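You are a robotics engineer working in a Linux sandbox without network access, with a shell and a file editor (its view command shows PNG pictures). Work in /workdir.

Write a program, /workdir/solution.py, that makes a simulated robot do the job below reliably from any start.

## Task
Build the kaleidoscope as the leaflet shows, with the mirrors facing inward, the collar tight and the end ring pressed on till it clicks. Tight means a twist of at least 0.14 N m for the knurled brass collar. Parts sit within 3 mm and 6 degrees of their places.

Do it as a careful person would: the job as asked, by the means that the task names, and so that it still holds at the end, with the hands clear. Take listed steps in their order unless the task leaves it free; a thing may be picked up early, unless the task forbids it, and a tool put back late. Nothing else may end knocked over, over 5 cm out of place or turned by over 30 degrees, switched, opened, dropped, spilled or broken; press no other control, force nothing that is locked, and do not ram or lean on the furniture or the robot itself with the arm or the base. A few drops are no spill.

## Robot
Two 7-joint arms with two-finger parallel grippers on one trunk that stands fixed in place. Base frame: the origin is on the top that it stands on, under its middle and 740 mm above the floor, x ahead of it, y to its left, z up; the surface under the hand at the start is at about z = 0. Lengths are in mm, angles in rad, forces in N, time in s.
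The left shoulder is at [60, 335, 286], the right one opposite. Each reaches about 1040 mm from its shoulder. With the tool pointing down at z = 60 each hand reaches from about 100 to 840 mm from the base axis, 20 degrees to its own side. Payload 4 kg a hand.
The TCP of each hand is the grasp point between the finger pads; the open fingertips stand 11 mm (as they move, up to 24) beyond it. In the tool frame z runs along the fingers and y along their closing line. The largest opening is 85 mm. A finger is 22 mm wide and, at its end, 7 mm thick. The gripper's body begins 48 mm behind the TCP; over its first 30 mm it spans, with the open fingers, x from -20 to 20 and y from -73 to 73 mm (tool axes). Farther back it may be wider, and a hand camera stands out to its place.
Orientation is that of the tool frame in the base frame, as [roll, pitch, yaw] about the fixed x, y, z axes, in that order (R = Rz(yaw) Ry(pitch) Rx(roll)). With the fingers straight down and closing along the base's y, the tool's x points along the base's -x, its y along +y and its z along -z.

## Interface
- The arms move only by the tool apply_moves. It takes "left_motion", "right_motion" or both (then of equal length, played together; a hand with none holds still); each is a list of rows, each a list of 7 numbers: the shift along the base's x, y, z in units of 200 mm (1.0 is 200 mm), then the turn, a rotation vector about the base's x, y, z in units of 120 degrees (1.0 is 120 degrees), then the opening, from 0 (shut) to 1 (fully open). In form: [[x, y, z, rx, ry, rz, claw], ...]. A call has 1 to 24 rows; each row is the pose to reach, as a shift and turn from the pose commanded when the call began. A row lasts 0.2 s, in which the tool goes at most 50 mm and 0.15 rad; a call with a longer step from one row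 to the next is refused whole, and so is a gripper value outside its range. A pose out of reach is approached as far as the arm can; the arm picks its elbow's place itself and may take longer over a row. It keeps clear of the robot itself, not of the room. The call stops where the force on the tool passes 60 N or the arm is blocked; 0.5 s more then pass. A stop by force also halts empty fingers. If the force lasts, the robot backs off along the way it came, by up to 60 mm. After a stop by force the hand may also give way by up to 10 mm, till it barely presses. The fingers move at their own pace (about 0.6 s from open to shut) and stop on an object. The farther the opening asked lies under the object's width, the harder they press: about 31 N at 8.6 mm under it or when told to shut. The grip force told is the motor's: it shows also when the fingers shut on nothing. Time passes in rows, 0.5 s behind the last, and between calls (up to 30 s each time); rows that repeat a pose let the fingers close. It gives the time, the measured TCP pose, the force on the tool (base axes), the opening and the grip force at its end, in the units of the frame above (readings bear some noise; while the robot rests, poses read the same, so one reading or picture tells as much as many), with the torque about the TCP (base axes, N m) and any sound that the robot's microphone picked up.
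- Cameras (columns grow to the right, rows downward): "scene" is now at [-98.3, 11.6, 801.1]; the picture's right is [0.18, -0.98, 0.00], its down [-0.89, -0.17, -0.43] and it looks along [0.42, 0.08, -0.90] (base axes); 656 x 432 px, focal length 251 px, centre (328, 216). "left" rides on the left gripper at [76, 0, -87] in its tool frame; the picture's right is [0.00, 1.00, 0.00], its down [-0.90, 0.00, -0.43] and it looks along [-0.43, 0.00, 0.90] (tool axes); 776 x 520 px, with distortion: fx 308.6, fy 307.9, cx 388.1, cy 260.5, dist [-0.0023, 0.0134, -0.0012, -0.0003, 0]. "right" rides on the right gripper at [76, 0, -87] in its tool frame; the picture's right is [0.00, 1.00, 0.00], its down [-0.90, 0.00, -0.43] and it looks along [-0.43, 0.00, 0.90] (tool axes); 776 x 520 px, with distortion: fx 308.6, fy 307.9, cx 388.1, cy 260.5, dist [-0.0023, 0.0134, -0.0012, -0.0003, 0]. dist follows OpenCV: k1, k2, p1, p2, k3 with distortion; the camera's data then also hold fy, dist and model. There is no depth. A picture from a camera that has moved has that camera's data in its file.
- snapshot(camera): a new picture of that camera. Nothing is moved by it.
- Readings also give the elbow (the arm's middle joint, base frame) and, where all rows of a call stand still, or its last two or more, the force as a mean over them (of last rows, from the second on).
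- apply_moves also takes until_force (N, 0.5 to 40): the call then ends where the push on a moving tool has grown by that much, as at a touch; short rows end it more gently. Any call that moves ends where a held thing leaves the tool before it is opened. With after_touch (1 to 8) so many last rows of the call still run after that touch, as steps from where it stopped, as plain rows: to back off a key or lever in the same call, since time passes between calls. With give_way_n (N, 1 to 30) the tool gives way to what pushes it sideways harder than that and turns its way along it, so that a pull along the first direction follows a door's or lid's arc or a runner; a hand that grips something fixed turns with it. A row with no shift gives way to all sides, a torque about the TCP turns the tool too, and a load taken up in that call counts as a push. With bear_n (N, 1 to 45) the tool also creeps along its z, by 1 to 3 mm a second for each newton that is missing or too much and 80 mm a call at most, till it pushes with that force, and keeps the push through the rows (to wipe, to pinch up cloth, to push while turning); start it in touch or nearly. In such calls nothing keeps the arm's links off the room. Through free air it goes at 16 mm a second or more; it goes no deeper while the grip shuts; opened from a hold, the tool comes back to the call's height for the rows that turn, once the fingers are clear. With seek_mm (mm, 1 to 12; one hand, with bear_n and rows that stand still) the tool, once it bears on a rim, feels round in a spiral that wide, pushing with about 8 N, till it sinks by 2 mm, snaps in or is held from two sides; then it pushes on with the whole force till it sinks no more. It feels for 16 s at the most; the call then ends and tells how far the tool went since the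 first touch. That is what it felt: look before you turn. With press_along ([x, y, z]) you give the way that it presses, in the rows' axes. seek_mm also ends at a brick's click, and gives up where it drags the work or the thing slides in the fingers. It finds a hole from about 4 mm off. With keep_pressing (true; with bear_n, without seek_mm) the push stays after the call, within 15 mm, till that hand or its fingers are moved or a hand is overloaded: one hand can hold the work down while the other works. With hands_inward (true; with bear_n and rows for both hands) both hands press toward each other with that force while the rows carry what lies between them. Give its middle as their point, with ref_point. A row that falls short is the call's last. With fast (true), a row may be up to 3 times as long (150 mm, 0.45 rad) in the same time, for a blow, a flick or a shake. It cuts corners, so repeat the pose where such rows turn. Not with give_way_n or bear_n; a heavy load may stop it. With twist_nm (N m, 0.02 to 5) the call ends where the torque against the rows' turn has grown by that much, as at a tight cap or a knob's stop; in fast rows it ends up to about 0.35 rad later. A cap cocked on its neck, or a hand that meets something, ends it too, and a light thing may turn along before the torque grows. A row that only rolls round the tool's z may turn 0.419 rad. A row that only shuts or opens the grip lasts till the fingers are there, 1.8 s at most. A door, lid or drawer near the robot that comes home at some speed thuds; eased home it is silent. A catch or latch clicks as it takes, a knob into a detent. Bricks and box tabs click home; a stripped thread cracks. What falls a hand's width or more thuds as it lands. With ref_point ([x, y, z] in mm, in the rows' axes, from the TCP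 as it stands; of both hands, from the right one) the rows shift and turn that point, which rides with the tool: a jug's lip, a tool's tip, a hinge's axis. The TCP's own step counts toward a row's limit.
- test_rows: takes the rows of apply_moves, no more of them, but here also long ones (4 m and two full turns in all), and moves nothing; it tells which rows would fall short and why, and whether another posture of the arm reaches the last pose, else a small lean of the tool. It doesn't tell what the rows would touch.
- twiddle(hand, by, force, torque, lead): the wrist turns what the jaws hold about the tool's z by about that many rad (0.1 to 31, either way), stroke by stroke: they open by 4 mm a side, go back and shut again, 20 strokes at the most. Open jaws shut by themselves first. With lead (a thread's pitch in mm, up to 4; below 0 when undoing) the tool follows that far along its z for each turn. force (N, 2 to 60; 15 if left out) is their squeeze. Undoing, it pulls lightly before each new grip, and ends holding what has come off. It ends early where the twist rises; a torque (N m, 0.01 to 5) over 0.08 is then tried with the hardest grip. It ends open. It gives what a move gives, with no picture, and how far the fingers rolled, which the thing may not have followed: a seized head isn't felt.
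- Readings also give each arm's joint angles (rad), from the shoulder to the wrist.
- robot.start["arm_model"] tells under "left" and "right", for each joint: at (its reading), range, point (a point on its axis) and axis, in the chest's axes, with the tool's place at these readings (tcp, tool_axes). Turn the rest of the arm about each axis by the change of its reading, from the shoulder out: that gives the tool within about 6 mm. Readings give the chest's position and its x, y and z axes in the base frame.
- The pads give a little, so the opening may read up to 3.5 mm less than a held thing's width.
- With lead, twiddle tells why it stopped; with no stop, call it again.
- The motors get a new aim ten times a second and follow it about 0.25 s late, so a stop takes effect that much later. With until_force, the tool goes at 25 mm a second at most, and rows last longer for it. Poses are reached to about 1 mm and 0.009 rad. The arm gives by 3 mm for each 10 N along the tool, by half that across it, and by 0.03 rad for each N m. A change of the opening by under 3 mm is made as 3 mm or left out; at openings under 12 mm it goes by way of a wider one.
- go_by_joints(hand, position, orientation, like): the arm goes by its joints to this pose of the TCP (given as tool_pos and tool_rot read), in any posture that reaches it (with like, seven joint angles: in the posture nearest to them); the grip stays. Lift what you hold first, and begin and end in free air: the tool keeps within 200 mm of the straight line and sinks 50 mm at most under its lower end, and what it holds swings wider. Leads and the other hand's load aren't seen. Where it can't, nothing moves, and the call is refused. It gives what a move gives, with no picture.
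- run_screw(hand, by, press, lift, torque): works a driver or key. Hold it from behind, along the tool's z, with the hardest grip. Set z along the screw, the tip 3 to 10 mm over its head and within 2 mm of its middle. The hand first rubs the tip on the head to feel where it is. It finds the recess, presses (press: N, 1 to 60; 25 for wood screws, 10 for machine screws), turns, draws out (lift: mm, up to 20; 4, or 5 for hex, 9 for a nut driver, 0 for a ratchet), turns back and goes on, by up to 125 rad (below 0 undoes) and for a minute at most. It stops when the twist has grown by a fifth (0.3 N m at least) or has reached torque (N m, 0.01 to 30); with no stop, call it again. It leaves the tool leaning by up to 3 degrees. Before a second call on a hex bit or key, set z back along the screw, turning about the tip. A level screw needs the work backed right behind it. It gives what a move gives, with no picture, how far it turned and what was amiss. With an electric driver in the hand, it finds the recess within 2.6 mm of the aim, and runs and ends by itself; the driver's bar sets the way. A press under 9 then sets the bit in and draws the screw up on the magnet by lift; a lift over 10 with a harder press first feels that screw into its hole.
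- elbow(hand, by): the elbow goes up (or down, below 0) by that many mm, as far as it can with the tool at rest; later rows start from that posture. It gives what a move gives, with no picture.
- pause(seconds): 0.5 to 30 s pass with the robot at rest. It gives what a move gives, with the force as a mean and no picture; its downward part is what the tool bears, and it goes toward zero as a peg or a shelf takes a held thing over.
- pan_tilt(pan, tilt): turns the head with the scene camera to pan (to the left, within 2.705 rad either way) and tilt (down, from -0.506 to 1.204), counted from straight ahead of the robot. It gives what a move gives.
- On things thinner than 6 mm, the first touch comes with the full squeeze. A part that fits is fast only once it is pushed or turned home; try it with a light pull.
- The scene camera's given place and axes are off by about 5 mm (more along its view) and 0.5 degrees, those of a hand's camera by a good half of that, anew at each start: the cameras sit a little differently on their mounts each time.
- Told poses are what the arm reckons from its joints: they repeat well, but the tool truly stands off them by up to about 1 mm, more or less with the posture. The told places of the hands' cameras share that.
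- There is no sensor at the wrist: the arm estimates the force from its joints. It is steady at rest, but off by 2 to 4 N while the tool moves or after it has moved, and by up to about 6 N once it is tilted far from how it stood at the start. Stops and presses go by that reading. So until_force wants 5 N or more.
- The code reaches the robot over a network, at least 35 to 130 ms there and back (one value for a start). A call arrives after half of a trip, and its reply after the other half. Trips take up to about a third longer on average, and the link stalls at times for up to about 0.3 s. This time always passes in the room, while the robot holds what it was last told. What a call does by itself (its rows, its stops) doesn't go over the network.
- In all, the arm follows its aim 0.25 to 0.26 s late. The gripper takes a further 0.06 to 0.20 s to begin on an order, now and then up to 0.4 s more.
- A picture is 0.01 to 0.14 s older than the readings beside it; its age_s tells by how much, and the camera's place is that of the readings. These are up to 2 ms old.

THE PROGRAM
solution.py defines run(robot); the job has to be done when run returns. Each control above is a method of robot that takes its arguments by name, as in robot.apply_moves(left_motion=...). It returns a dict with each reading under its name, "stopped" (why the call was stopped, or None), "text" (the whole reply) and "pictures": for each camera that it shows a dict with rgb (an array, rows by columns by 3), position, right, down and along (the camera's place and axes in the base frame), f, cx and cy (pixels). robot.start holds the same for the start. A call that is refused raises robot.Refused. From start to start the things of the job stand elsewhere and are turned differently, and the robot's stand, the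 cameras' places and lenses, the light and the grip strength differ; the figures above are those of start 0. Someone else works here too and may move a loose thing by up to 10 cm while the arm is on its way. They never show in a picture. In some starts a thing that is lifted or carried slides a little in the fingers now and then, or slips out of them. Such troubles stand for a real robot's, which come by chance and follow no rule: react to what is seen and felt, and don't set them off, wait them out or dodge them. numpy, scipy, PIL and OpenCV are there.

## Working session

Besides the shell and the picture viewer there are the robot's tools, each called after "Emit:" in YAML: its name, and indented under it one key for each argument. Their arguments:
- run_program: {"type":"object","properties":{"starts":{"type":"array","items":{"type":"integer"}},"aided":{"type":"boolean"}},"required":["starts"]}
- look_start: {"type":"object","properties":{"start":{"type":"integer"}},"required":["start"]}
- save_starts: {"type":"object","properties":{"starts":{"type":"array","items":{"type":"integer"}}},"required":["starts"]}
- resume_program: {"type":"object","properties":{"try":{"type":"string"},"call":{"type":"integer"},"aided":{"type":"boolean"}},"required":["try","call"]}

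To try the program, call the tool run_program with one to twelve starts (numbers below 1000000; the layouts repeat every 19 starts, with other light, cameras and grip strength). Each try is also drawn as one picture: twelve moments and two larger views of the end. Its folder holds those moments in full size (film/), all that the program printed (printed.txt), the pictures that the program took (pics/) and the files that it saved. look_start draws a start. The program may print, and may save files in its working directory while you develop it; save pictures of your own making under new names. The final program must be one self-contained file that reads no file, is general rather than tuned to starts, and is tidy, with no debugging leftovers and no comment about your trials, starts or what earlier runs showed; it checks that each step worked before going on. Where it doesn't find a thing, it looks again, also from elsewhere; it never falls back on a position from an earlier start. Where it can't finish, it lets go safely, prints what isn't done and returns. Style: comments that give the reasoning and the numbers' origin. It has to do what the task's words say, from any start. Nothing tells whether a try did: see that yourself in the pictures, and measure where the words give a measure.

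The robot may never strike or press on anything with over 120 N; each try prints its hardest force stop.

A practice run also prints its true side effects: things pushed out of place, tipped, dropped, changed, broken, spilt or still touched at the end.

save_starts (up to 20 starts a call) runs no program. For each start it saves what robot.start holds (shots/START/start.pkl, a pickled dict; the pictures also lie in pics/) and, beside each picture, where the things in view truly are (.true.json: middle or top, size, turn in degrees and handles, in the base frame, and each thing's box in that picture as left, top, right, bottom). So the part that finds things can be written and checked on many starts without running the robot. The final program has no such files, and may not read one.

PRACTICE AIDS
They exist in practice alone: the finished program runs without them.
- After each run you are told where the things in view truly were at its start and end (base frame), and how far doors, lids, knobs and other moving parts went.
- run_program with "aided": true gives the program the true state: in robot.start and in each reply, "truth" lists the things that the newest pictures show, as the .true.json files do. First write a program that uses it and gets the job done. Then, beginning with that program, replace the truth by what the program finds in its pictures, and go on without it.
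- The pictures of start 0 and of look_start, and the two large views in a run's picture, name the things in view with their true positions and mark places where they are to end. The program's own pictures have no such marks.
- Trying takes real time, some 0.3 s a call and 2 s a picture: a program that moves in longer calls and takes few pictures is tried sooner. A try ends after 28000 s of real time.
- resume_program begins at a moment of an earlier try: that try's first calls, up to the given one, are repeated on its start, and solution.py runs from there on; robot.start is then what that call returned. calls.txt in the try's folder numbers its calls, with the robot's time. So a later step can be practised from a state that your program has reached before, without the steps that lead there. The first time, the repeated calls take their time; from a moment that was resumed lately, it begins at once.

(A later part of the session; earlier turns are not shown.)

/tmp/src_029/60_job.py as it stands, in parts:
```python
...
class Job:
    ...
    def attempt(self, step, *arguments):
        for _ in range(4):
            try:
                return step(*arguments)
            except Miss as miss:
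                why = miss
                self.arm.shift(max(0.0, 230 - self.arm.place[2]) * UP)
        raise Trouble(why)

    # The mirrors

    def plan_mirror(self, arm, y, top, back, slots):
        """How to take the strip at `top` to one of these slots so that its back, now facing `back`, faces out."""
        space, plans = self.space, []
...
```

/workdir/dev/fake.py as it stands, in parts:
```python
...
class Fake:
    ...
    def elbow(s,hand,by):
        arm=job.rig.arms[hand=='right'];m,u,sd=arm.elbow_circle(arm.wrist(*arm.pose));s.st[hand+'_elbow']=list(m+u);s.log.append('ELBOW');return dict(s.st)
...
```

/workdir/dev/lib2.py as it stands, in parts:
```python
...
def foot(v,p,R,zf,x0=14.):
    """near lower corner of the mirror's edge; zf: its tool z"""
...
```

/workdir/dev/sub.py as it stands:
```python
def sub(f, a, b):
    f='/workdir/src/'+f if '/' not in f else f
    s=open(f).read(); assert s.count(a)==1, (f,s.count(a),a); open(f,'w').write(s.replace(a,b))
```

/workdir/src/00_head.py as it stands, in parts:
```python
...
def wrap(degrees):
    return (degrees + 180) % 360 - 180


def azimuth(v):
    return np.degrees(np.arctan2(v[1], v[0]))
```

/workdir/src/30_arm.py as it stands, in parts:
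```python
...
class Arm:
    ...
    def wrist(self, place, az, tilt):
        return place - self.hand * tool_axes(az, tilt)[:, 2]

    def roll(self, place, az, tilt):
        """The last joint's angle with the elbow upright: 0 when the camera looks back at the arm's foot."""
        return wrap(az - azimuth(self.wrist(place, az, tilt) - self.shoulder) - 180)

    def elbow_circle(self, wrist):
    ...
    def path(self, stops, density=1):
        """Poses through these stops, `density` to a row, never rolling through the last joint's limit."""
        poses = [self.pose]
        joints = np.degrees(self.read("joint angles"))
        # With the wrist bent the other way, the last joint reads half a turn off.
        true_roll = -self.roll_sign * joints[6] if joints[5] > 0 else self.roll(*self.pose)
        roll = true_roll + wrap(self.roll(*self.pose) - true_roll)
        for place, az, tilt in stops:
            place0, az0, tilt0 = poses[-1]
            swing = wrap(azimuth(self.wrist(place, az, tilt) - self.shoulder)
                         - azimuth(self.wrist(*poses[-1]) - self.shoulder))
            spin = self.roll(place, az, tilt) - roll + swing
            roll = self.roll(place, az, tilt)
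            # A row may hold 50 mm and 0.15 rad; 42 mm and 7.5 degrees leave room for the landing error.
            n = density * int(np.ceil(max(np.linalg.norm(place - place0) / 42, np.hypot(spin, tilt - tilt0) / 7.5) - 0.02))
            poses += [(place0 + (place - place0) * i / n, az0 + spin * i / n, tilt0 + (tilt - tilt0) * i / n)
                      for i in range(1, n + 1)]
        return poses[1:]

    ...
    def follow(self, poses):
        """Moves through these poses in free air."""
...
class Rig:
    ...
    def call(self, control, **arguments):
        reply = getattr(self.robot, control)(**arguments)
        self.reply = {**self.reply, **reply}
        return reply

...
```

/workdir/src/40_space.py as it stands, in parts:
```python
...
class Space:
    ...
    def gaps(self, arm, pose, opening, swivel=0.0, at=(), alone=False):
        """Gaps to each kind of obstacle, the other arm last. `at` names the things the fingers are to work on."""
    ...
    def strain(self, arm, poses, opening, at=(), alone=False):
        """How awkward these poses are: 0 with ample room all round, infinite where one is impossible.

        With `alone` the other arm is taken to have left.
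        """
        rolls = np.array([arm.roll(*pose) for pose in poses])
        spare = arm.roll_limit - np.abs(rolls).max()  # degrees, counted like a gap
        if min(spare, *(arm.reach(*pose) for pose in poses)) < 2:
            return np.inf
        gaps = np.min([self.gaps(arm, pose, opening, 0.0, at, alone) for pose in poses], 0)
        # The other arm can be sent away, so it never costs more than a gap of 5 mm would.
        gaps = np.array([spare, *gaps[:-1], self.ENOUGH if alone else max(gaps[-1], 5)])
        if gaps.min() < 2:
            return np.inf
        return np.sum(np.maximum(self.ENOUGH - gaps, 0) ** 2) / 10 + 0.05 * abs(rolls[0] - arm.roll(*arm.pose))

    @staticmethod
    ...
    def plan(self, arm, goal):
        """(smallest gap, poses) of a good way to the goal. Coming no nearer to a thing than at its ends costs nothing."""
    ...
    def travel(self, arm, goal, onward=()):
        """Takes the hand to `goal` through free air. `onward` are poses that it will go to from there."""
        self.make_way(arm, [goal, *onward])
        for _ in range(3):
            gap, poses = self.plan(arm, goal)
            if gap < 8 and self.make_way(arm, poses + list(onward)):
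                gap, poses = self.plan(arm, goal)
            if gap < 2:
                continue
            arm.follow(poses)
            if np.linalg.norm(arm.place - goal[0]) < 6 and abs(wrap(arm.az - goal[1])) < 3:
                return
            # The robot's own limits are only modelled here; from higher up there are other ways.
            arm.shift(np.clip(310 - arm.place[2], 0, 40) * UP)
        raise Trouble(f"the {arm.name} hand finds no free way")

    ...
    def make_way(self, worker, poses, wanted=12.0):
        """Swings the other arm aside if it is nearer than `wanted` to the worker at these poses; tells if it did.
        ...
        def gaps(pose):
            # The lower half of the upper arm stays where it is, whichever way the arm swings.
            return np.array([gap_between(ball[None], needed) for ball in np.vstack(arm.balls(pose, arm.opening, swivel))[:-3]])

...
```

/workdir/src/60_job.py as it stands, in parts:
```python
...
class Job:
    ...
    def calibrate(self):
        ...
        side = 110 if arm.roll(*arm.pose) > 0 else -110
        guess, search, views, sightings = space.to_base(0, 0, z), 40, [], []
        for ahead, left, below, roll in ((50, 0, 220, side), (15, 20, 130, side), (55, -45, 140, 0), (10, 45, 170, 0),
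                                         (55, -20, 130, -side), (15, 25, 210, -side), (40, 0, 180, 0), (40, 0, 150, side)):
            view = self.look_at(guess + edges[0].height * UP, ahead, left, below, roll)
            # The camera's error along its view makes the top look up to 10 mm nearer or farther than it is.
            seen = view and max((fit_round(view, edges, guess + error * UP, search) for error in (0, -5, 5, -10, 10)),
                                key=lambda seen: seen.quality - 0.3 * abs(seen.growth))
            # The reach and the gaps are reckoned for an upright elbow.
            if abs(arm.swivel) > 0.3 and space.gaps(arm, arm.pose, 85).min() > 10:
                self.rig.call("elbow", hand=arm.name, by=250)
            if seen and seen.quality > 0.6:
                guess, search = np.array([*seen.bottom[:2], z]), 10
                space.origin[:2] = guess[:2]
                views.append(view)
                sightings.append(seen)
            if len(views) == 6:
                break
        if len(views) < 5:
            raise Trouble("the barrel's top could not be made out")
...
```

View /workdir/runs/030_start21/film.png

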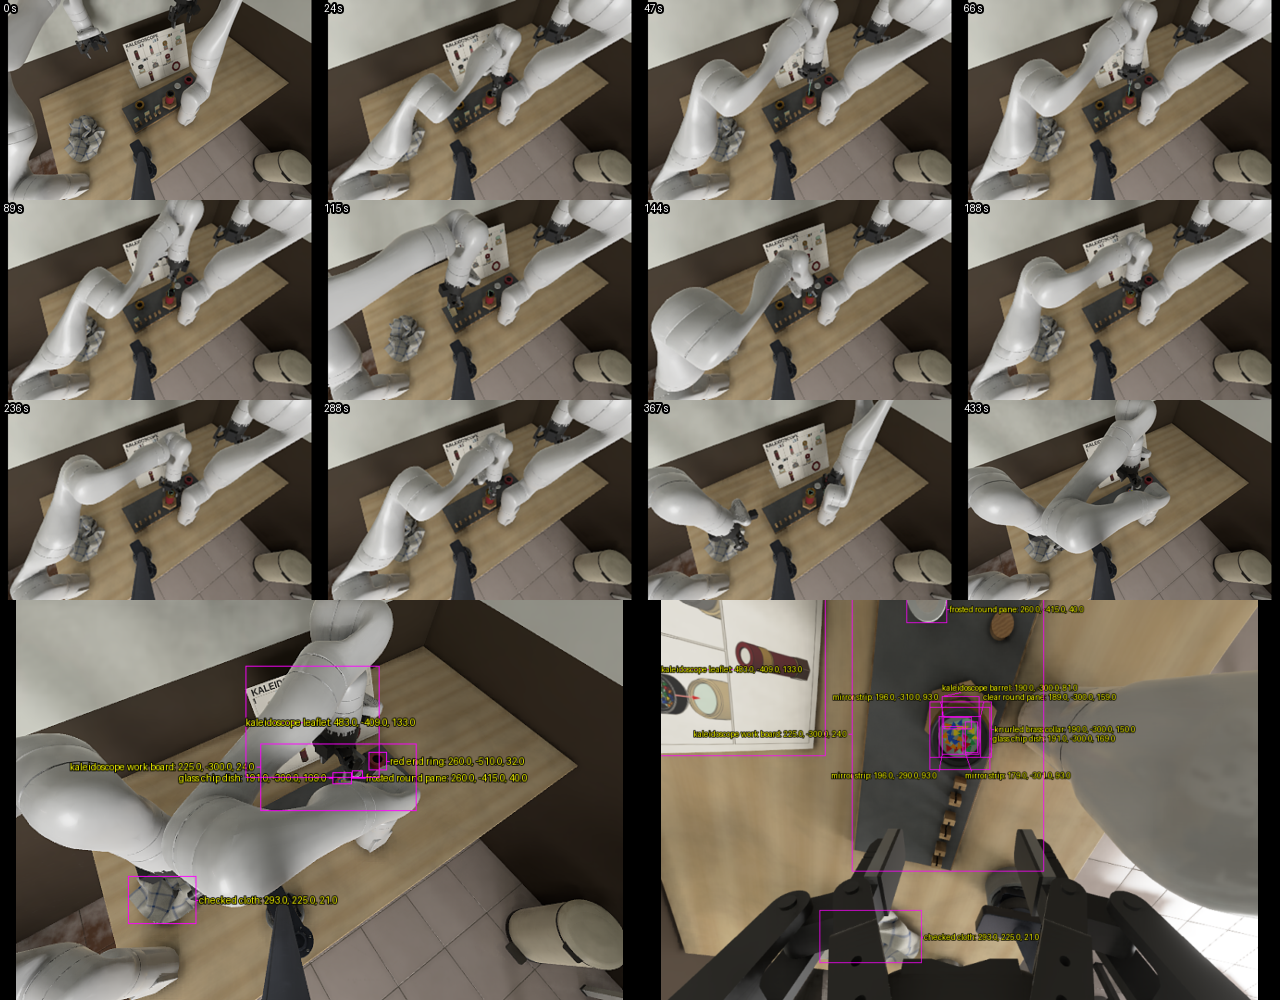

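```bash
cd /workdir && for s in 2 14 28 36; do echo == $s; awk '/=== step 7/{p=1} p' runs/030_start$s/log.txt | grep -E '^#.* R |===' | sed -E 's/ F \[.*//' | cut -c1-140 | head -32; done
```

```text
== 2
=== step 7 after call 183
#184 R t405 n15 [ 171.6 -508.6   93.9] az-150.3 tl25.4 roll56 q7 27 sw-1 [-23.  23.   5. 140.  34.  36.]
#186 R t408 n9 uf6 [ 172.3 -509.2   50.2] az-150.1 tl25.2 roll56 q7 18 sw-4 [-20.  32.   9. 142.  41.  25.]
#187 R t410 n1 [ 172.3 -509.2   50.4] az-150.1 tl25.2 roll57 q7 18 sw-4 [-20.  32.   9. 143.  41.  25.]
#188 R t411 n3 [ 172.4 -509.5   96.4] az-150.1 tl25.1 roll57 q7 27 sw-1 [-24.  22.   4. 140.  34.  37.]
#189 R t416 n22 [ 152.7 -320.8  219.7] az-150.1 tl25.0 roll10 q7 10 sw-0 [  1.  -2. -18. 133.   4.  74.]
#191 R t418 n2 [ 192.6 -298.6  211.1] az-149.5 tl25.0 roll9 q7 4 sw3 [  4.   5. -19. 128.   5.  72.]
#195 R t423 n5 uf8 [ 191.8 -298.5  198.8] az-150.2 tl25.0 roll8 q7 3 sw4 [  4.   7. -19. 129.   6.  69.]
#196 R t426 n14 uf8 [ 192.3 -298.4  191.5] az-150.2 tl24.9 roll8 q7 3 sw4 [  4.   8. -19. 130.   6.  68.]
#197 R t427 n1 [ 192.3 -298.4  191.5] az-150.2 tl24.9 roll8 q7 3 sw4 [  4.   8. -19. 130.   6.  68.]
#198 R t428 n1 [ 192.4 -299.3  212.4] az-150.2 tl24.8 roll9 q7 4 sw3 [  3.   5. -19. 128.   5.  72.]
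#199 R t431 n11 [ 200.2 -333.9  239.2] az-74.6 tl-0.0 roll107 q7 100 sw8 [ 13. -21.  10. 135.   4.  65.]
=== step 8 after call 200
#201 R t436 n17 [ 259.4 -414.5  104.8] az-165.4 tl5.3 roll33 q7 35 sw-2 [-11.  14.  10. 140.   0.  31.]
#203 R t439 n10 uf6 [ 260.6 -414.7   58.8] az-165.3 tl5.3 roll33 q7 37 sw-2 [-13.  23.   8. 143.  -2.  19.]
#206 R t443 n1 [ 260.8 -414.8   59.7] az-165.3 tl5.2 roll33 q7 37 sw-2 [-13.  23.   8. 143.  -2.  19.]
#207 R t444 n3 [ 260.2 -414.1  105.7] az-165.3 tl5.2 roll33 q7 35 sw-2 [-11.  14.  10. 140.   1.  31.]
#208 R t449 n20 [ 223.7 -331.6  223.6] az-45.1 tl4.7 roll128 q7 121 sw6 [ 19. -18.   9. 137.   8.  58.]
#210 R t450 n2 [ 190.7 -299.9  216.4] az-44.6 tl5.2 roll111 q7 111 sw-1 [ 21. -21.  -2. 140.   5.  59.]
#214 R t456 n5 uf8 [ 191.5 -299.   203.7] az-44.9 tl5.2 roll111 q7 110 sw-1 [ 19. -20.  -3. 142.   5.  55.]
#215 R t458 n10 uf8 [ 191.6 -298.8  200.2] az-44.9 tl5.2 roll111 q7 110 sw-1 [ 19. -19.  -3. 143.   5.  54.]
#216 R t459 n1 [ 191.6 -298.8  200.1] az-44.9 tl5.2 roll111 q7 110 sw-1 [ 19. -19.  -3. 143.   5.  54.]
#217 R t460 n1 [ 191.6 -299.   214.2] az-44.9 tl5.3 roll110 q7 111 sw-1 [ 20. -21.  -3. 141.   5.  58.]
#218 R t462 n5 [ 199.8 -333.6  242.3] az-75.1 tl-0.3 roll107 q7 102 sw6 [ 10. -21.   8. 135.   3.  66.]
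=== step 9 after call 219
#220 R t464 n6 [ 260.9 -509.8   90.6] az-119.6 tl0.3 roll102 q7 126 sw-10 [-17.  20.  30. 137. -21.  28.]
#222 R t467 n9 uf6 [ 261.7 -509.8   46.9] az-120.0 tl0.3 roll101 q7 133 sw-8 [-27.  28.  19. 139. -30.  17.]
#223 R t469 n1 [ 261.7 -509.7   46.9] az-120.0 tl0.3 roll101 q7 133 sw-8 [-27.  28.  19. 139. -31.  17.]
#224 R t470 n3 [ 261.6 -508.7   92.2] az-120.0 tl0.3 roll101 q7 124 sw-9 [-18.  20.  30. 137. -20.  28.]
#225 R t474 n14 [ 222.3 -331.6  230.1] az-45.0 tl-0.2 roll136 q7 129 sw8 [ 17. -16.  13. 135.   4.  61.]
#226 R t475 n2 [ 191.  -299.1  222.8] az-44.5 tl0.3 roll122 q7 119 sw4 [ 20. -20.   4. 138.   2.  61.]
#229 R t479 n5 uf8 [ 190.7 -299.3  209.4] az-44.9 tl0.1 roll122 q7 119 sw4 [ 20. -19.   5. 140.   2.  58.]
== 14
=== step 7 after call 149
#150 R t362 n15 [ 171.  -510.2   95.6] az-150.3 tl25.0 roll57 q7 28 sw-1 [-23.  22.   5. 141.  34.  36.]
#152 R t365 n10 uf6 [ 171.2 -511.5   50.4] az-150.3 tl24.9 roll57 q7 19 sw-4 [-20.  32.  10. 143.  41.  25.]
#153 R t366 n1 [ 171.6 -511.8   50.6] az-150.3 tl24.9 roll57 q7 19 sw-4 [-20.  32.  10. 143.  41.  25.]
#154 R t368 n3 [ 171.4 -511.3   95.1] az-150.3 tl24.8 roll57 q7 28 sw-1 [-24.  22.   5. 140.  34.  36.]
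#155 R t373 n22 [ 152.4 -323.   220.4] az-150.1 tl25.1 roll11 q7 9 sw-0 [  1.  -2. -17. 133.   5.  74.]
#157 R t374 n2 [ 191.2 -300.8  211.4] az-150.2 tl25.2 roll9 q7 5 sw3 [  3.   5. -19. 128.   5.  72.]
#161 R t379 n5 uf8 [ 190.9 -301.1  199.6] az-150.3 tl25.2 roll9 q7 4 sw4 [  3.   7. -19. 129.   6.  70.]
#162 R t383 n15 uf8 [ 191.6 -300.6  191. ] az-150.2 tl25.2 roll9 q7 3 sw4 [  4.   8. -19. 130.   6.  68.]
#163 R t384 n1 [ 191.6 -300.5  190.9] az-150.2 tl25.2 roll9 q7 3 sw4 [  4.   8. -19. 130.   6.  68.]
#164 R t385 n1 [ 191.  -300.5  212.4] az-150.4 tl25.0 roll9 q7 5 sw3 [  3.   5. -19. 128.   5.  72.]
#165 R t388 n11 [ 199.9 -336.2  239.2] az-74.9 tl-0.1 roll108 q7 100 sw9 [ 14. -21.  11. 135.   4.  65.]
=== step 8 after call 166
#167 R t392 n17 [ 259.2 -416.6  105.1] az-165.0 tl5.3 roll34 q7 36 sw-2 [-11.  14.  11. 140.   0.  31.]
#169 R t395 n10 uf6 [ 259.6 -416.5   59.2] az-164.9 tl5.2 roll34 q7 39 sw-2 [-13.  23.   9. 143.  -2.  18.]
#172 R t399 n1 [ 259.9 -416.8   59.8] az-164.9 tl5.1 roll34 q7 39 sw-2 [-13.  23.   9. 143.  -2.  19.]
#173 R t400 n3 [ 259.5 -416.4  105.1] az-164.9 tl5.1 roll34 q7 36 sw-2 [-11.  14.  11. 140.   0.  31.]
#174 R t405 n19 [ 223.1 -333.8  224.8] az-45.6 tl5.0 roll128 q7 120 sw6 [ 19. -19.   9. 137.   8.  58.]
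#176 R t406 n2 [ 192.4 -302.2  215.6] az-45.0 tl5.1 roll112 q7 111 sw0 [ 21. -21.  -1. 141.   5.  59.]
#180 R t411 n5 uf8 [ 192.  -301.9  204.8] az-45.0 tl5.0 roll112 q7 111 sw0 [ 21. -20.  -1. 142.   5.  56.]
#181 R t414 n11 uf8 [ 191.8 -301.9  200. ] az-45.0 tl5.0 roll112 q7 110 sw0 [ 21. -19.  -1. 143.   5.  54.]
#182 R t415 n1 [ 191.7 -301.9  199.9] az-45.0 tl5.0 roll112 q7 110 sw0 [ 21. -19.  -1. 143.   5.  54.]
#183 R t415 n1 [ 191.8 -302.1  213.7] az-45.0 tl5.0 roll112 q7 111 sw0 [ 21. -21.  -1. 141.   5.  58.]
#184 R t417 n5 [ 201.2 -335.3  241.9] az-74.7 tl0.0 roll108 q7 101 sw7 [ 11. -21.   9. 135.   3.  66.]
=== step 9 after call 185
#186 R t420 n7 [ 260.6 -511.5   92.5] az-120.3 tl0.1 roll102 q7 127 sw-11 [-17.  20.  32. 137. -23.  28.]
#188 R t424 n10 uf6 [ 261.1 -511.2   46.2] az-120.3 tl0.1 roll102 q7 136 sw-8 [-27.  28.  20. 139. -33.  17.]
#189 R t426 n1 [ 260.9 -511.5   46.1] az-120.3 tl0.1 roll102 q7 136 sw-9 [-27.  28.  20. 139. -32.  17.]
#190 R t427 n3 [ 260.2 -511.    90.7] az-120.2 tl0.1 roll102 q7 126 sw-10 [-18.  20.  31. 137. -22.  28.]
#191 R t430 n14 [ 222.6 -333.6  230. ] az-45.2 tl-0.1 roll136 q7 127 sw9 [ 21. -17.  16. 135.   5.  61.]
#192 R t431 n2 [ 191.6 -301.3  220.8] az-45.2 tl-0.0 roll123 q7 117 sw6 [ 23. -20.   7. 139.   3.  61.]
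#194 R t434 n5 uf8 [ 190.8 -301.9  210. ] az-45.3 tl-0.1 roll123 q7 118 sw6 [ 23. -19.   8. 140.   3.  58.]
== 28
=== step 7 after call 157
#158 R t355 n15 [ 170.9 -509.9   94.5] az-150.1 tl25.2 roll57 q7 27 sw-1 [-23.  22.   5. 141.  34.  36.]
#160 R t358 n9 uf6 [ 169.4 -509.3   50.2] az-150.2 tl25.1 roll57 q7 16 sw-3 [-21.  32.   8. 143.  43.  25.]
#162 R t360 n1 [ 169.7 -509.8   50.3] az-150.1 tl25.1 roll57 q7 16 sw-3 [-21.  32.   8. 143.  43.  25.]
#163 R t362 n3 [ 169.9 -509.6   96.1] az-150.1 tl25.1 roll57 q7 26 sw0 [-25.  22.   3. 141.  35.  37.]
#164 R t367 n22 [ 151.1 -322.1  220.1] az-149.8 tl24.8 roll10 q7 10 sw-0 [ -1.  -3. -19. 133.   4.  74.]
#166 R t369 n2 [ 189.3 -301.4  210.8] az-149.7 tl25.1 roll9 q7 5 sw3 [  2.   5. -21. 128.   5.  72.]
#170 R t375 n5 uf8 [ 189.1 -299.5  199.7] az-149.7 tl25.1 roll9 q7 4 sw4 [  2.   7. -21. 129.   6.  69.]
#171 R t378 n15 uf8 [ 188.7 -299.4  190.7] az-149.7 tl25.1 roll9 q7 3 sw4 [  3.   8. -21. 130.   6.  67.]
#172 R t379 n1 [ 188.7 -299.4  190.7] az-149.7 tl25.1 roll9 q7 3 sw4 [  3.   8. -21. 130.   6.  67.]
#173 R t380 n1 [ 188.9 -298.9  212. ] az-149.7 tl24.9 roll8 q7 5 sw3 [  2.   5. -21. 128.   5.  72.]
#174 R t384 n16 [ 197.2 -336.   239.8] az-74.9 tl0.1 roll107 q7 96 sw11 [ 19. -22.  13. 135.   6.  66.]
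=== step 8 after call 175
#176 R t388 n18 [ 258.5 -415.   105. ] az-180.1 tl5.3 roll20 q7 23 sw-2 [-10.  14.  13. 140.  -1.  31.]
#178 R t391 n10 uf6 [ 258.7 -414.6   58.7] az-180.0 tl5.2 roll20 q7 26 sw-3 [-13.  23.  10. 143.  -5.  19.]
#183 R t397 n1 [ 259.2 -415.9   59.5] az-180.0 tl5.4 roll21 q7 27 sw-3 [-13.  23.  10. 143.  -5.  19.]
#184 R t398 n3 [ 258.7 -415.6  104.8] az-180.0 tl5.4 roll21 q7 24 sw-2 [-10.  14.  12. 140.  -1.  32.]
#185 R t403 n21 [ 221.1 -332.2  224.6] az-45.0 tl5.0 roll128 q7 119 sw7 [ 21. -19.  10. 138.   9.  59.]
#187 R t404 n2 [ 188.8 -300.1  215.3] az-44.7 tl5.0 roll111 q7 109 sw1 [ 23. -22.   0. 141.   5.  59.]
#189 R t407 n5 uf8 [ 188.8 -300.   204. ] az-44.7 tl5.0 roll111 q7 109 sw1 [ 23. -20.   0. 143.   6.  56.]
#190 R t409 n10 uf8 [ 188.2 -299.9  199.5] az-44.7 tl4.9 roll111 q7 109 sw1 [ 24. -20.   0. 143.   6.  55.]
#191 R t410 n1 [ 188.2 -299.8  199.4] az-44.7 tl4.9 roll111 q7 109 sw1 [ 24. -20.   0. 143.   6.  55.]
#192 R t411 n1 [ 188.  -300.3  214.3] az-44.6 tl4.9 roll111 q7 109 sw1 [ 24. -22.   0. 141.   6.  59.]
#193 R t413 n5 [ 197.2 -334.4  241.6] az-75.0 tl-0.1 roll107 q7 99 sw8 [ 14. -21.  10. 135.   4.  67.]
=== step 9 after call 194
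#195 R t415 n6 [ 259.8 -510.4   90.8] az-119.9 tl0.2 roll102 q7 129 sw-12 [-15.  21.  34. 137. -24.  28.]
#197 R t418 n9 uf6 [ 259.7 -509.7   47. ] az-119.7 tl0.2 roll102 q7 139 sw-9 [-25.  28.  22. 139. -35.  18.]
#199 R t420 n1 [ 259.2 -510.    46.4] az-119.8 tl0.1 roll102 q7 139 sw-9 [-26.  28.  21. 140. -35.  17.]
#200 R t421 n3 [ 259.1 -509.7   92.1] az-119.8 tl0.1 roll102 q7 129 sw-11 [-16.  20.  33. 137. -23.  28.]
#201 R t425 n14 [ 220.6 -331.9  230.3] az-45.1 tl-0.3 roll136 q7 126 sw11 [ 24. -17.  18. 135.   6.  62.]
#202 R t426 n2 [ 189.5 -300.6  220.8] az-44.6 tl0.2 roll122 q7 116 sw7 [ 26. -20.   8. 139.   4.  61.]
#206 R t431 n5 uf8 [ 189.5 -300.4  209.4] az-44.6 tl0.1 roll122 q7 116 sw7 [ 26. -19.   9. 141.   4.  58.]
== 36
=== step 7 after call 164
#165 R t375 n15 [ 170.9 -510.4   94.2] az-149.6 tl25.1 roll57 q7 33 sw-5 [-16.  22.  14. 141.  30.  34.]
#167 R t378 n9 uf6 [ 169.2 -510.2   49.9] az-149.6 tl25.1 roll57 q7 27 sw-9 [-14.  32.  18. 143.  35.  22.]
#168 R t379 n1 [ 169.  -510.2   51. ] az-149.5 tl25.1 roll58 q7 27 sw-8 [-14.  32.  18. 143.  34.  22.]
#169 R t380 n3 [ 170.  -510.7   95.4] az-149.7 tl25.0 roll58 q7 33 sw-5 [-16.  22.  14. 141.  30.  34.]
#170 R t386 n22 [ 150.3 -322.3  220.8] az-149.9 tl24.9 roll10 q7 9 sw0 [  9.  -3. -10. 133.   4.  74.]
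#172 R t387 n2 [ 189.6 -300.6  212.5] az-149.7 tl25.0 roll9 q7 6 sw2 [ 11.   4. -11. 128.   5.  72.]
#174 R t390 n5 uf8 [ 189.5 -300.3  199.6] az-149.8 tl25.0 roll9 q7 5 sw3 [ 11.   6. -11. 130.   5.  69.]
#175 R t393 n14 uf8 [ 189.4 -300.5  191.1] az-149.8 tl25.0 roll9 q7 5 sw3 [ 11.   7. -11. 131.   5.  67.]
#176 R t394 n1 [ 189.3 -300.5  191.1] az-149.8 tl25.0 roll9 q7 5 sw3 [ 11.   7. -11. 131.   5.  67.]
#177 R t395 n1 [ 190.  -300.7  211.7] az-149.8 tl24.8 roll9 q7 6 sw2 [ 10.   4. -11. 128.   5.  72.]
#178 R t399 n16 [ 197.6 -336.1  240.3] az-75.0 tl0.2 roll107 q7 91 sw16 [ 28. -23.  18. 136.   8.  67.]
=== step 8 after call 179
#180 R t403 n16 [ 259.6 -416.3  104.1] az-165.1 tl5.0 roll34 q7 41 sw-5 [ -2.  14.  21. 141.  -4.  30.]
#182 R t406 n9 uf6 [ 257.4 -415.7   59.8] az-165.0 tl5.1 roll34 q7 46 sw-5 [ -7.  23.  16. 144. -10.  18.]
#185 R t410 n1 [ 257.4 -416.    59.6] az-165.0 tl5.0 roll35 q7 46 sw-5 [ -8.  23.  16. 144. -10.  18.]
#186 R t411 n3 [ 257.8 -416.3  104.9] az-165.1 tl5.0 roll34 q7 41 sw-4 [ -2.  14.  21. 141.  -3.  30.]
#187 R t416 n20 [ 222.4 -332.9  224.2] az-44.9 tl4.9 roll129 q7 114 sw12 [ 32. -20.  18. 138.  12.  59.]
#189 R t417 n2 [ 190.5 -302.2  216.1] az-44.5 tl5.4 roll112 q7 103 sw6 [ 34. -22.   7. 141.   9.  60.]
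#192 R t420 n5 uf8 [ 190.7 -301.7  203.8] az-44.9 tl5.0 roll112 q7 103 sw6 [ 34. -21.   7. 143.   9.  56.]
#193 R t423 n10 uf8 [ 190.8 -301.9  199.2] az-44.9 tl5.0 roll112 q7 103 sw6 [ 34. -20.   8. 144.   9.  55.]
#194 R t424 n1 [ 190.7 -301.9  199.1] az-44.9 tl5.0 roll112 q7 103 sw6 [ 34. -20.   8. 144.   9.  55.]
#195 R t425 n1 [ 190.9 -301.4  214. ] az-44.9 tl5.0 roll112 q7 103 sw6 [ 34. -22.   7. 141.   9.  59.]
#196 R t426 n5 [ 198.7 -336.7  241.6] az-75.3 tl-0.0 roll107 q7 94 sw14 [ 23. -22.  16. 135.   7.  67.]
=== step 9 after call 197
#198 R t429 n6 [ 259.5 -510.1   91.6] az-119.9 tl0.1 roll102 q7 133 sw-13 [-12.  21.  39. 137. -27.  29.]
#200 R t432 n10 uf6 [ 259.4 -511.4   46.1] az-119.8 tl0.1 roll102 q7 144 sw-11 [-23.  28.  26. 139. -39.  19.]
#202 R t434 n1 [ 259.6 -511.8   46.8] az-119.8 tl0.1 roll102 q7 144 sw-11 [-23.  28.  26. 139. -39.  19.]
#203 R t436 n3 [ 259.3 -511.2   92. ] az-119.8 tl0.0 roll102 q7 133 sw-14 [-12.  21.  39. 137. -28.  29.]
#204 R t439 n14 [ 221.5 -333.1  230.6] az-44.8 tl0.1 roll136 q7 122 sw14 [ 32. -19.  24. 135.   8.  62.]
#205 R t440 n2 [ 189.3 -300.5  221.6] az-44.9 tl-0.1 roll123 q7 112 sw11 [ 34. -21.  14. 139.   5.  62.]
#214 R t451 n5 uf8 [ 189.6 -300.9  209.8] az-44.9 tl-0.1 roll123 q7 112 sw10 [ 34. -20.  14. 141.   6.  59.]
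```

```bash
cd /workdir && for s in 2 16 22 36; do echo == $s; grep -B7 -A12 'MISS' runs/030_start$s/log.txt | sed -E 's/ roll.* F \[/ F [/' | cut -c1-200 | grep -v plan_mirror; done
```

```text
== 2
    shows_blue True 
#34 L t64 n2 [ 165.3 -128.9  176.5] az-90.0 tl0.2 F [1.0, -1.3, 0.5] w 24.9
#35 L t66 n7 uf6 [ 164.9 -129.2  151.7] az-90.0 tl0.1 F [-0.4, -1.0, 1.6] w 24.9
    settle #35 err [-0.09 -0.34  0.21] 
#36 L t67 n1 [ 164.9 -129.2  151.7] az-90.0 tl0.1 F [-0.4, -1.0, 1.6] w 2.9
#37 L t68 n9 [ 165.2 -129.7  182.5] az-90.0 tl0.2 F [-0.3, -0.7, 1.0] w 0.0 stopped in row 5 (left hand): the held thing left the tool; the commanded pose is now the measured one
#38 L t70 n1 [ 165.2 -129.7  182. ] az-90.0 tl0.1 F [-0.2, -0.7, 0.8] w 12.7
!!! MISS #38 it slipped out of the fingers
#39 L t70 n2 [ 165.  -129.6  231.1] az-90.0 tl0.2 F [-0.9, 0.0, -0.6] w 12.7
#40 L t72 n2 [ 195.4 -145.8  204.4] az-90.0 tl-0.0 F [-1.8, 1.9, 0.6] w 24.9
#41 snap left
    find_strip [-0.55 -0.21  0.  ] 
    shows_blue True 
#42 L t73 n2 [ 165.2 -128.4  176.4] az-89.9 tl-0.0 F [0.4, -0.6, 0.6] w 24.9
#43 L t75 n7 uf6 [ 165.2 -129.4  151.6] az-89.9 tl-0.1 F [-0.5, -0.9, 0.7] w 24.9
    settle #43 err [0.36 0.15 0.11] 
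#44 L t76 n1 [ 164.8 -129.3  151.7] az-89.9 tl-0.2 F [0.4, -0.5, -0.2] w 2.9
#45 L t79 n9 [ 164.9 -129.4  302.2] az-89.8 tl-0.2 F [-1.1, 0.4, 0.4] w 2.9
#46 L t81 n8 [ 196.7 -309.3  299.5] az-150.0 tl0.4 F [0.1, 0.0, 0.1] w 2.9
== 16
    shows_blue True 
#15 L t20 n2 [331.8 310.6 176.8] az45.0 tl-0.0 F [-1.3, 1.7, 2.4] w 24.8
#16 L t21 n7 uf6 [332.3 310.3 151.9] az45.0 tl-0.0 F [-2.2, 1.2, 0.7] w 24.4
    settle #16 err [-0.29 -0.49  0.41] 
#17 L t23 n1 [332.3 310.3 152. ] az45.0 tl-0.0 F [-2.3, 1.1, 1.0] w 2.9
#18 L t24 n9 [332.5 310.6 181.5] az45.0 tl-0.0 F [-1.6, 1.2, 0.6] w 0.0 stopped in row 5 (left hand): the held thing left the tool; the commanded pose is now the measured one
#19 L t25 n1 [332.3 310.6 181.4] az45.0 tl-0.0 F [-1.2, 0.4, 0.9] w 12.8
!!! MISS #19 it slipped out of the fingers
#20 L t26 n2 [332.7 311.1 230.9] az45.0 tl0.1 F [-1.0, 1.7, 0.7] w 12.8
#21 L t28 n1 [364.8 300.6 204.3] az45.0 tl-0.0 F [-2.6, 2.0, 2.4] w 24.8
#22 snap left
    find_strip [-0.02 -0.01  0.  ] 
    shows_blue True 
#23 L t29 n2 [332.4 311.1 176.4] az45.0 tl-0.0 F [-1.4, 1.0, 1.7] w 24.8
#24 L t31 n7 uf6 [332.5 311.7 151.6] az45.0 tl-0.0 F [-1.6, 0.6, 1.7] w 24.8
    settle #24 err [0.34 0.35 0.11] 
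#25 L t32 n1 [332.3 311.7 151.4] az45.0 tl-0.0 F [-2.1, 0.5, 1.7] w 2.9
#26 L t34 n9 [331.3 311.8 301.7] az44.9 tl0.1 F [-1.7, 1.0, -1.3] w 2.9
#27 L t36 n8 [287.7 222.2 299.5] az-255.4 tl-0.2 F [-1.3, 0.0, 2.5] w 2.9
== 22
    shows_blue True 
#15 L t20 n2 [331.7 310.3 176.5] az44.8 tl0.0 F [-0.9, -0.7, -0.7] w 24.9
#16 L t22 n7 uf6 [331.9 310.3 152.3] az44.8 tl-0.0 F [-0.3, -2.1, 0.0] w 24.9
    settle #16 err [-0.02 -0.01  0.81] 
#17 L t23 n1 [331.8 310.2 152.2] az44.8 tl0.4 F [-0.6, -1.9, -0.5] w 2.9
#18 L t24 n9 [331.8 309.6 201.9] az44.7 tl0.5 F [-1.0, -2.0, -1.2] w 0.0 stopped in row 6 (left hand): the held thing left the tool; the commanded pose is now the measured one
#19 L t25 n1 [331.8 309.5 202.3] az44.7 tl0.5 F [-1.5, -2.2, -0.8] w 12.8
!!! MISS #19 it slipped out of the fingers
#20 L t26 n1 [332.  310.2 229.9] az44.7 tl0.5 F [-1.9, -1.4, 0.3] w 12.8
#21 L t28 n1 [364.5 300.2 204.3] az45.2 tl-0.0 F [0.0, -0.9, -1.9] w 24.9
#22 snap left
    find_strip [ 0.61 -0.3   0.  ] 
    shows_blue True 
#23 L t29 n2 [332.  310.3 177.4] az44.7 tl-0.2 F [-1.8, -1.6, 0.5] w 24.9
#24 L t31 n7 uf6 [332.2 310.7 150.8] az44.7 tl-0.2 F [-1.4, -2.5, -0.4] w 24.9
    settle #24 err [-0.1   0.08 -0.69] 
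#25 L t32 n1 [332.  310.7 150.6] az44.7 tl-0.2 F [-1.5, -2.6, -0.2] w 2.9
#26 L t34 n9 [331.7 310.9 301.7] az44.7 tl-0.2 F [-1.4, -1.6, -2.1] w 2.9
#27 L t37 n9 [286.5 221.2 298. ] az-255.1 tl-0.0 F [-1.0, -1.4, -1.2] w 2.9
== 36
    shows_blue True 
#20 L t36 n2 [ 166.1 -195.8  175.5] az-269.3 tl0.1 F [-0.9, -1.0, -1.3] w 24.7
#21 L t38 n7 uf6 [ 164.9 -195.7  151.8] az-269.4 tl0.0 F [-2.8, -1.6, -1.6] w 24.7
    settle #21 err [-0.14  0.63  0.31] 
#22 L t39 n1 [ 164.9 -195.6  151.6] az-269.4 tl0.0 F [-2.6, -1.7, -1.7] w 2.9
#23 L t41 n9 [ 165.1 -195.5  196.3] az-269.4 tl0.0 F [-1.2, -0.7, -1.4] w 0.0 stopped in row 6 (left hand): the held thing left the tool; the commanded pose is now the measured one
#24 L t42 n1 [ 165.2 -195.6  196.3] az-269.4 tl0.0 F [-1.5, -0.7, -1.4] w 12.7
!!! MISS #24 it slipped out of the fingers
#25 L t44 n2 [ 165.2 -195.   229.4] az-269.4 tl0.0 F [-0.3, 0.2, -1.4] w 12.7
#26 L t45 n1 [ 195.3 -180.3  204.7] az-269.8 tl-0.1 F [-0.4, -1.1, -1.6] w 24.7
#27 snap left
    find_strip [ 0.98 -0.39  0.  ] 
    shows_blue True 
#28 L t46 n2 [ 164.9 -194.5  176.5] az-269.8 tl-0.0 F [-0.9, -1.4, -1.7] w 24.7
#29 L t48 n7 uf6 [ 166.2 -194.7  151. ] az-269.9 tl0.1 F [-2.3, -1.2, -1.6] w 24.7
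    settle #29 err [ 0.1  -0.54 -0.49] 
#30 L t49 n1 [ 166.2 -194.7  151.1] az-269.9 tl0.1 F [-2.3, -1.4, -1.5] w 2.9
#31 L t52 n9 [ 166.3 -194.7  301.8] az-269.9 tl0.1 F [-0.9, -1.8, -1.5] w 2.9
#32 L t54 n8 [ 195.6 -290.8  299.6] az-209.8 tl-0.0 F [-0.4, -0.5, -2.3] w 2.9
```

```bash
cd /workdir && grep -hE 'land_part|lies_in_place|centre_part' runs/030_start*/log.txt | sort | uniq -c | sort -k2 | awk '{$1=$1};1' | head -90; grep -h 'spot' runs/030_start*/log.txt | awk '{print $2,$3,$(NF-7),$(NF-6),$(NF-5),$(NF-4),$(NF-3),$(NF-2),$(NF-1),$NF}' | grep -i chip
```

```text
1 land_part bottom 139.5 (landing 139.5)
1 land_part bottom 139.7 (landing 139.5)
2 land_part bottom 139.8 (landing 139.5)
2 land_part bottom 139.9 (landing 139.5)
2 land_part bottom 140.0 (landing 139.5)
2 land_part bottom 140.1 (landing 139.5)
1 land_part bottom 140.4 (landing 139.5)
1 land_part bottom 141.0 (landing 139.5)
1 land_part bottom 159.0 (landing 161.3)
1 land_part bottom 159.6 (landing 160.5)
2 land_part bottom 160.0 (landing 160.5)
1 land_part bottom 160.1 (landing 160.5)
1 land_part bottom 160.1 (landing 160.5) [0.6s]
2 land_part bottom 160.3 (landing 160.5)
1 land_part bottom 160.3 (landing 160.5) [0.5s]
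2 land_part bottom 160.4 (landing 160.5)
1 land_part bottom 160.4 (landing 160.5) [0.9s]
1 land_part bottom 160.6 (landing 161.3)
4 land_part bottom 160.8 (landing 161.3)
1 land_part bottom 160.9 (landing 161.3)
1 land_part bottom 161.1 (landing 160.5) [0.5s]
1 land_part bottom 161.1 (landing 161.3)
1 land_part bottom 161.2 (landing 161.3)
1 land_part bottom 161.3 (landing 161.3)
2 land_part bottom 165.6 (landing 166.5)
1 land_part bottom 165.8 (landing 166.5)
2 land_part bottom 165.9 (landing 166.5)
5 land_part bottom 166.0 (landing 166.5)
2 land_part bottom 166.4 (landing 166.5)
1 land_part bottom 177.5 (landing 178.2)
1 land_part bottom 177.7 (landing 178.2)
2 land_part bottom 177.9 (landing 178.2)
2 land_part bottom 178.0 (landing 178.2)
3 land_part bottom 178.1 (landing 178.2)
1 land_part bottom 178.4 (landing 178.2)
12 lies_in_place chip dish True
12 lies_in_place clear pane True
11 lies_in_place collar True
1 lies_in_place collar True [0.7s]
10 lies_in_place end ring True
10 lies_in_place frosted pane True
chip dish q0.68 g0.16 board [ -20.29 -209.83 20. ]
chip dish q0.69 g0.13 board [ -19.3 -210.86 20. ]
chip dish q0.70 g0.04 board [ -19.76 -210.46 20. ]
chip dish q0.74 g0.13 board [ -20.67 -209.91 20. ]
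chip dish q0.76 g0.12 board [ -20.54 -209.94 20. ]
chip dish q0.70 g0.24 board [ -19.7 -209.73 20. ]
chip dish q0.71 g0.07 board [ -20.55 -210.82 20. ]
chip dish q0.78 g0.09 board [ -19.37 -209.44 20. ]
chip dish q0.77 g0.10 board [ -19.76 -209.87 20. ]
chip dish q0.76 g0.02 board [ -20.98 -210.31 20. ]
chip dish q0.76 g0.08 board [ -19.82 -209.9 20. ]
chip dish q0.82 g0.12 board [ -21.7 -210.02 20. ]
```

```bash
cd /workdir && cat dev/sub.py && python3 - <<'E'
import sys;sys.path.insert(0,'dev')
from sub import sub
sub('src/60_job.py','''            # The reach and the gaps are reckoned for an upright elbow.
            if abs(arm.swivel) > 0.3 and space.gaps(arm, arm.pose, 85).min() > 10:
                self.rig.call("elbow", hand=arm.name, by=250)
''','')
sub('src/40_space.py','''        return np.sum(np.maximum(self.ENOUGH - gaps, 0) ** 2) / 10 + 0.05 * abs(rolls[0] - arm.roll(*arm.pose))
''','''        # Of equally roomy poses the best takes the least turning of wrist and foot. The foot counts double:
        # the robot turns it only in part, and lets the elbow fall to one side instead.
        turning = abs(rolls[0] - arm.roll(*arm.pose)) + 2 * abs(wrap(arm.heading(*poses[0]) - arm.heading(*arm.pose)))
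        return np.sum(np.maximum(self.ENOUGH - gaps, 0) ** 2) / 10 + 0.05 * turning
''')
sub('src/40_space.py','''        for _ in range(3):
            gap, poses = self.plan(arm, goal)
            if gap < 8 and self.make_way(arm, poses + list(onward)):
                gap, poses = self.plan(arm, goal)
            if gap < 2:
                continue
            arm.follow(poses)
            if np.linalg.norm(arm.place - goal[0]) < 6 and abs(wrap(arm.az - goal[1])) < 3:
                return
''','''        for _ in range(4):
            # Goals are chosen for an upright elbow, so a leaning one is set up where the room allows it.
            if abs(arm.swivel) > 0.3 and self.gaps(arm, arm.pose, arm.opening)[3:5].min() > 10:
                self.rig.call("elbow", hand=arm.name, by=400)
            gap, poses = self.plan(arm, goal)
            if gap < 8 and self.make_way(arm, poses + list(onward)):
                gap, poses = self.plan(arm, goal)
            if gap > 2:
                arm.follow(poses)
                if np.linalg.norm(arm.place - goal[0]) < 6 and abs(wrap(arm.az - goal[1])) < 3:
                    return
''')
sub('src/30_arm.py','''    def roll(self, place, az, tilt):
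        """The last joint's angle with the elbow upright: 0 when the camera looks back at the arm's foot."""
        return wrap(az - azimuth(self.wrist(place, az, tilt) - self.shoulder) - 180)
''','''    def heading(self, place, az, tilt):
        """The azimuth from the arm's foot to its wrist."""
        return azimuth(self.wrist(place, az, tilt) - self.shoulder)

    def roll(self, place, az, tilt):
        """The last joint's angle with the elbow upright: 0 when the camera looks back at the arm's foot."""
        return wrap(az - self.heading(place, az, tilt) - 180)
''')
sub('src/30_arm.py','''            swing = wrap(azimuth(self.wrist(place, az, tilt) - self.shoulder)
                         - azimuth(self.wrist(*poses[-1]) - self.shoulder))
''','''            swing = wrap(self.heading(place, az, tilt) - self.heading(*poses[-1]))
''')
E
grep -h 'elbow' runs/030*/log.txt | cut -c1-150 | head -40; grep -hE '^#.* L ' runs/030*/log.txt | grep -oE 'sw-?[0-9]+' | sed 's/sw//' | awk '{a=($1<0?-$1:$1); h[int(a/5)*5]++} END{for(k in h) print k,h[k]}' | sort -n
```

```text
def sub(f, a, b):
    f='/workdir/src/'+f if '/' not in f else f
    s=open(f).read(); assert s.count(a)==1, (f,s.count(a),a); open(f,'w').write(s.replace(a,b))
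#13 L t23 elbow [ 187.7 -329.4  185.5] az-135.3 tl-0.0 roll124 q7 -116 sw21 [ 86.  59.  27.  34. -23.  90.] F [1.3, 1.1, -0.4] w 85.1 left hand out of
#126 R t322 elbow [ 219.2 -309.9  200.9] az-60.1 tl-0.4 roll113 q7 93 sw18 [ 54. -18.  36. 140.  12.  56.] F [-0.1, -0.7, 0.8] w 85.1 right hand out o
#129 R t326 elbow [ 182.9 -366.5  280.3] az-74.5 tl0.2 roll122 q7 110 sw12 [  3. -26.  10. 129.   5.  76.] F [0.6, 0.1, 0.6] w 85.1 right hand out of 
#13 L t24 elbow [ 190.5 -329.1  185. ] az-135.2 tl-0.0 roll124 q7 -116 sw18 [ 85.  59.  24.  34. -20.  89.] F [-0.8, 0.7, 1.1] w 85.1 left hand out of
#147 R t346 elbow [ 190.2 -273.9  290.6] az89.9 tl-0.1 roll-114 q7 -105 sw-7 [  9. -23.  -8. 126.  -3.  77.] F [1.3, 1.6, -0.9] w 85.1 right hand out 
#152 R t352 elbow [ 196.2 -348.   209.9] az-149.9 tl0.2 roll37 q7 21 sw15 [ 24. -20.  21. 140.   9.  59.] F [2.4, 0.5, -1.5] w 85.1 right hand out of 
#159 R t364 elbow [ 183.7 -366.7  280. ] az-75.0 tl0.0 roll121 q7 112 sw11 [  1. -26.  10. 129.   4.  76.] F [-1.0, 1.0, -0.4] w 85.1 right hand out o
#5 L t10 elbow [ 210.  -296.3  275.1] az-14.8 tl-0.0 roll-118 q7 113 sw-21 [ 72.  54. -19.  29.  16.  99.] F [3.0, 0.3, 0.6] w 85.2 left hand out of r
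#8 L t13 elbow [ 252.2 -320.9  185.3] az-0.3 tl0.2 roll-107 q7 102 sw-19 [ 69.  61. -17.  31.  15.  89.] F [0.3, -0.4, -1.2] w 85.2 left hand out of r
#15 L t24 elbow [ 188.4 -327.4  184.7] az-135.0 tl-0.3 roll124 q7 -116 sw19 [ 86.  59.  25.  35. -21.  89.] F [0.8, -0.9, 0.6] w 85.2 left hand out of
#134 R t333 elbow [ 197.4 -325.9  289.9] az-74.8 tl0.0 roll103 q7 100 sw5 [  8. -24.   4. 127.   2.  77.] F [1.4, -0.3, -0.7] w 85.2 right hand out of
#141 R t343 elbow [ 145.1 -255.3  258.2] az-179.8 tl12.2 roll-26 q7 -6 sw-17 [-17. -19. -29. 130. -11.  80.] F [1.9, 0.3, -0.7] w 85.2 right hand out 
#144 R t350 elbow [ 176.1 -274.1  200.6] az75.1 tl-0.0 roll-131 q7 -108 sw-18 [-15. -21. -25. 142. -10.  58.] F [1.0, -0.4, -1.5] w 85.2 right hand ou
#13 L t21 elbow [ 188.7 -328.5  185.2] az-135.1 tl0.0 roll124 q7 -117 sw17 [ 85.  58.  22.  35. -19.  89.] F [0.2, 0.2, 0.0] w 85.2 left hand out of r
#127 R t305 elbow [ 189.7 -274.   290.6] az-269.9 tl-0.1 roll-113 q7 -101 sw-12 [  0. -24. -12. 126.  -5.  77.] F [0.3, -0.3, -0.3] w 85.2 right hand 
#138 R t321 elbow [ 179.5 -368.1  280.7] az-75.0 tl-0.0 roll123 q7 118 sw6 [ -9. -26.   5. 129.   2.  76.] F [1.4, 0.5, -0.2] w 85.2 right hand out of
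#5 L t9 elbow [ 226.  -289.4  274.7] az-0.0 tl-0.0 roll-105 q7 101 sw-17 [ 71.  52. -16.  32.  13.  97.] F [-1.8, -0.2, -0.6] w 85.1 left hand out of 
#8 L t12 elbow [ 251.9 -319.1  185.4] az-0.0 tl-0.0 roll-107 q7 102 sw-18 [ 70.  60. -16.  31.  14.  90.] F [-2.0, 0.2, 0.9] w 85.1 left hand out of r
#15 L t22 elbow [ 188.9 -327.2  185. ] az-134.7 tl0.1 roll124 q7 -118 sw16 [ 85.  58.  21.  36. -18.  88.] F [-0.9, 0.4, 0.0] w 85.1 left hand out of 
#135 R t317 elbow [ 197.5 -324.6  291.3] az-75.4 tl-0.3 roll103 q7 84 sw20 [ 35. -26.  18. 127.   8.  78.] F [0.3, 0.7, -2.2] w 85.1 right hand out of
#144 R t333 elbow [ 177.5 -272.8  200.2] az75.0 tl0.2 roll-131 q7 -116 sw-11 [ -2. -19. -18. 142.  -7.  56.] F [-1.0, 1.1, -1.1] w 85.1 right hand out
#5 L t11 elbow [ 226.8 -300.2  275.5] az0.1 tl0.1 roll-105 q7 104 sw-8 [ 74.  54.  -4.  26.   3. 100.] F [-0.4, 0.0, -1.5] w 85.2 left hand out of rea
#14 L t26 elbow [ 188.4 -332.4  185.3] az-135.1 tl-0.3 roll124 q7 -112 sw36 [ 89.  61.  43.  33. -36.  93.] F [-0.3, -0.8, -1.8] w 85.2 left hand out 
#17 L t31 elbow [ 152.6 -295.5  283.4] az-150.0 tl12.2 roll106 q7 -96 sw22 [ 87.  46.  31.  46. -34.  91.] F [-0.2, -1.2, -1.4] w 85.2 left hand out o
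#138 R t332 elbow [ 195.1 -361.6  280.9] az-60.1 tl0.1 roll133 q7 113 sw21 [ 22. -26.  19. 129.   8.  76.] F [1.2, -1.0, -0.2] w 85.2 right hand out o
0 663
5 237
10 158
15 58
20 102
25 60
30 15
35 4
```

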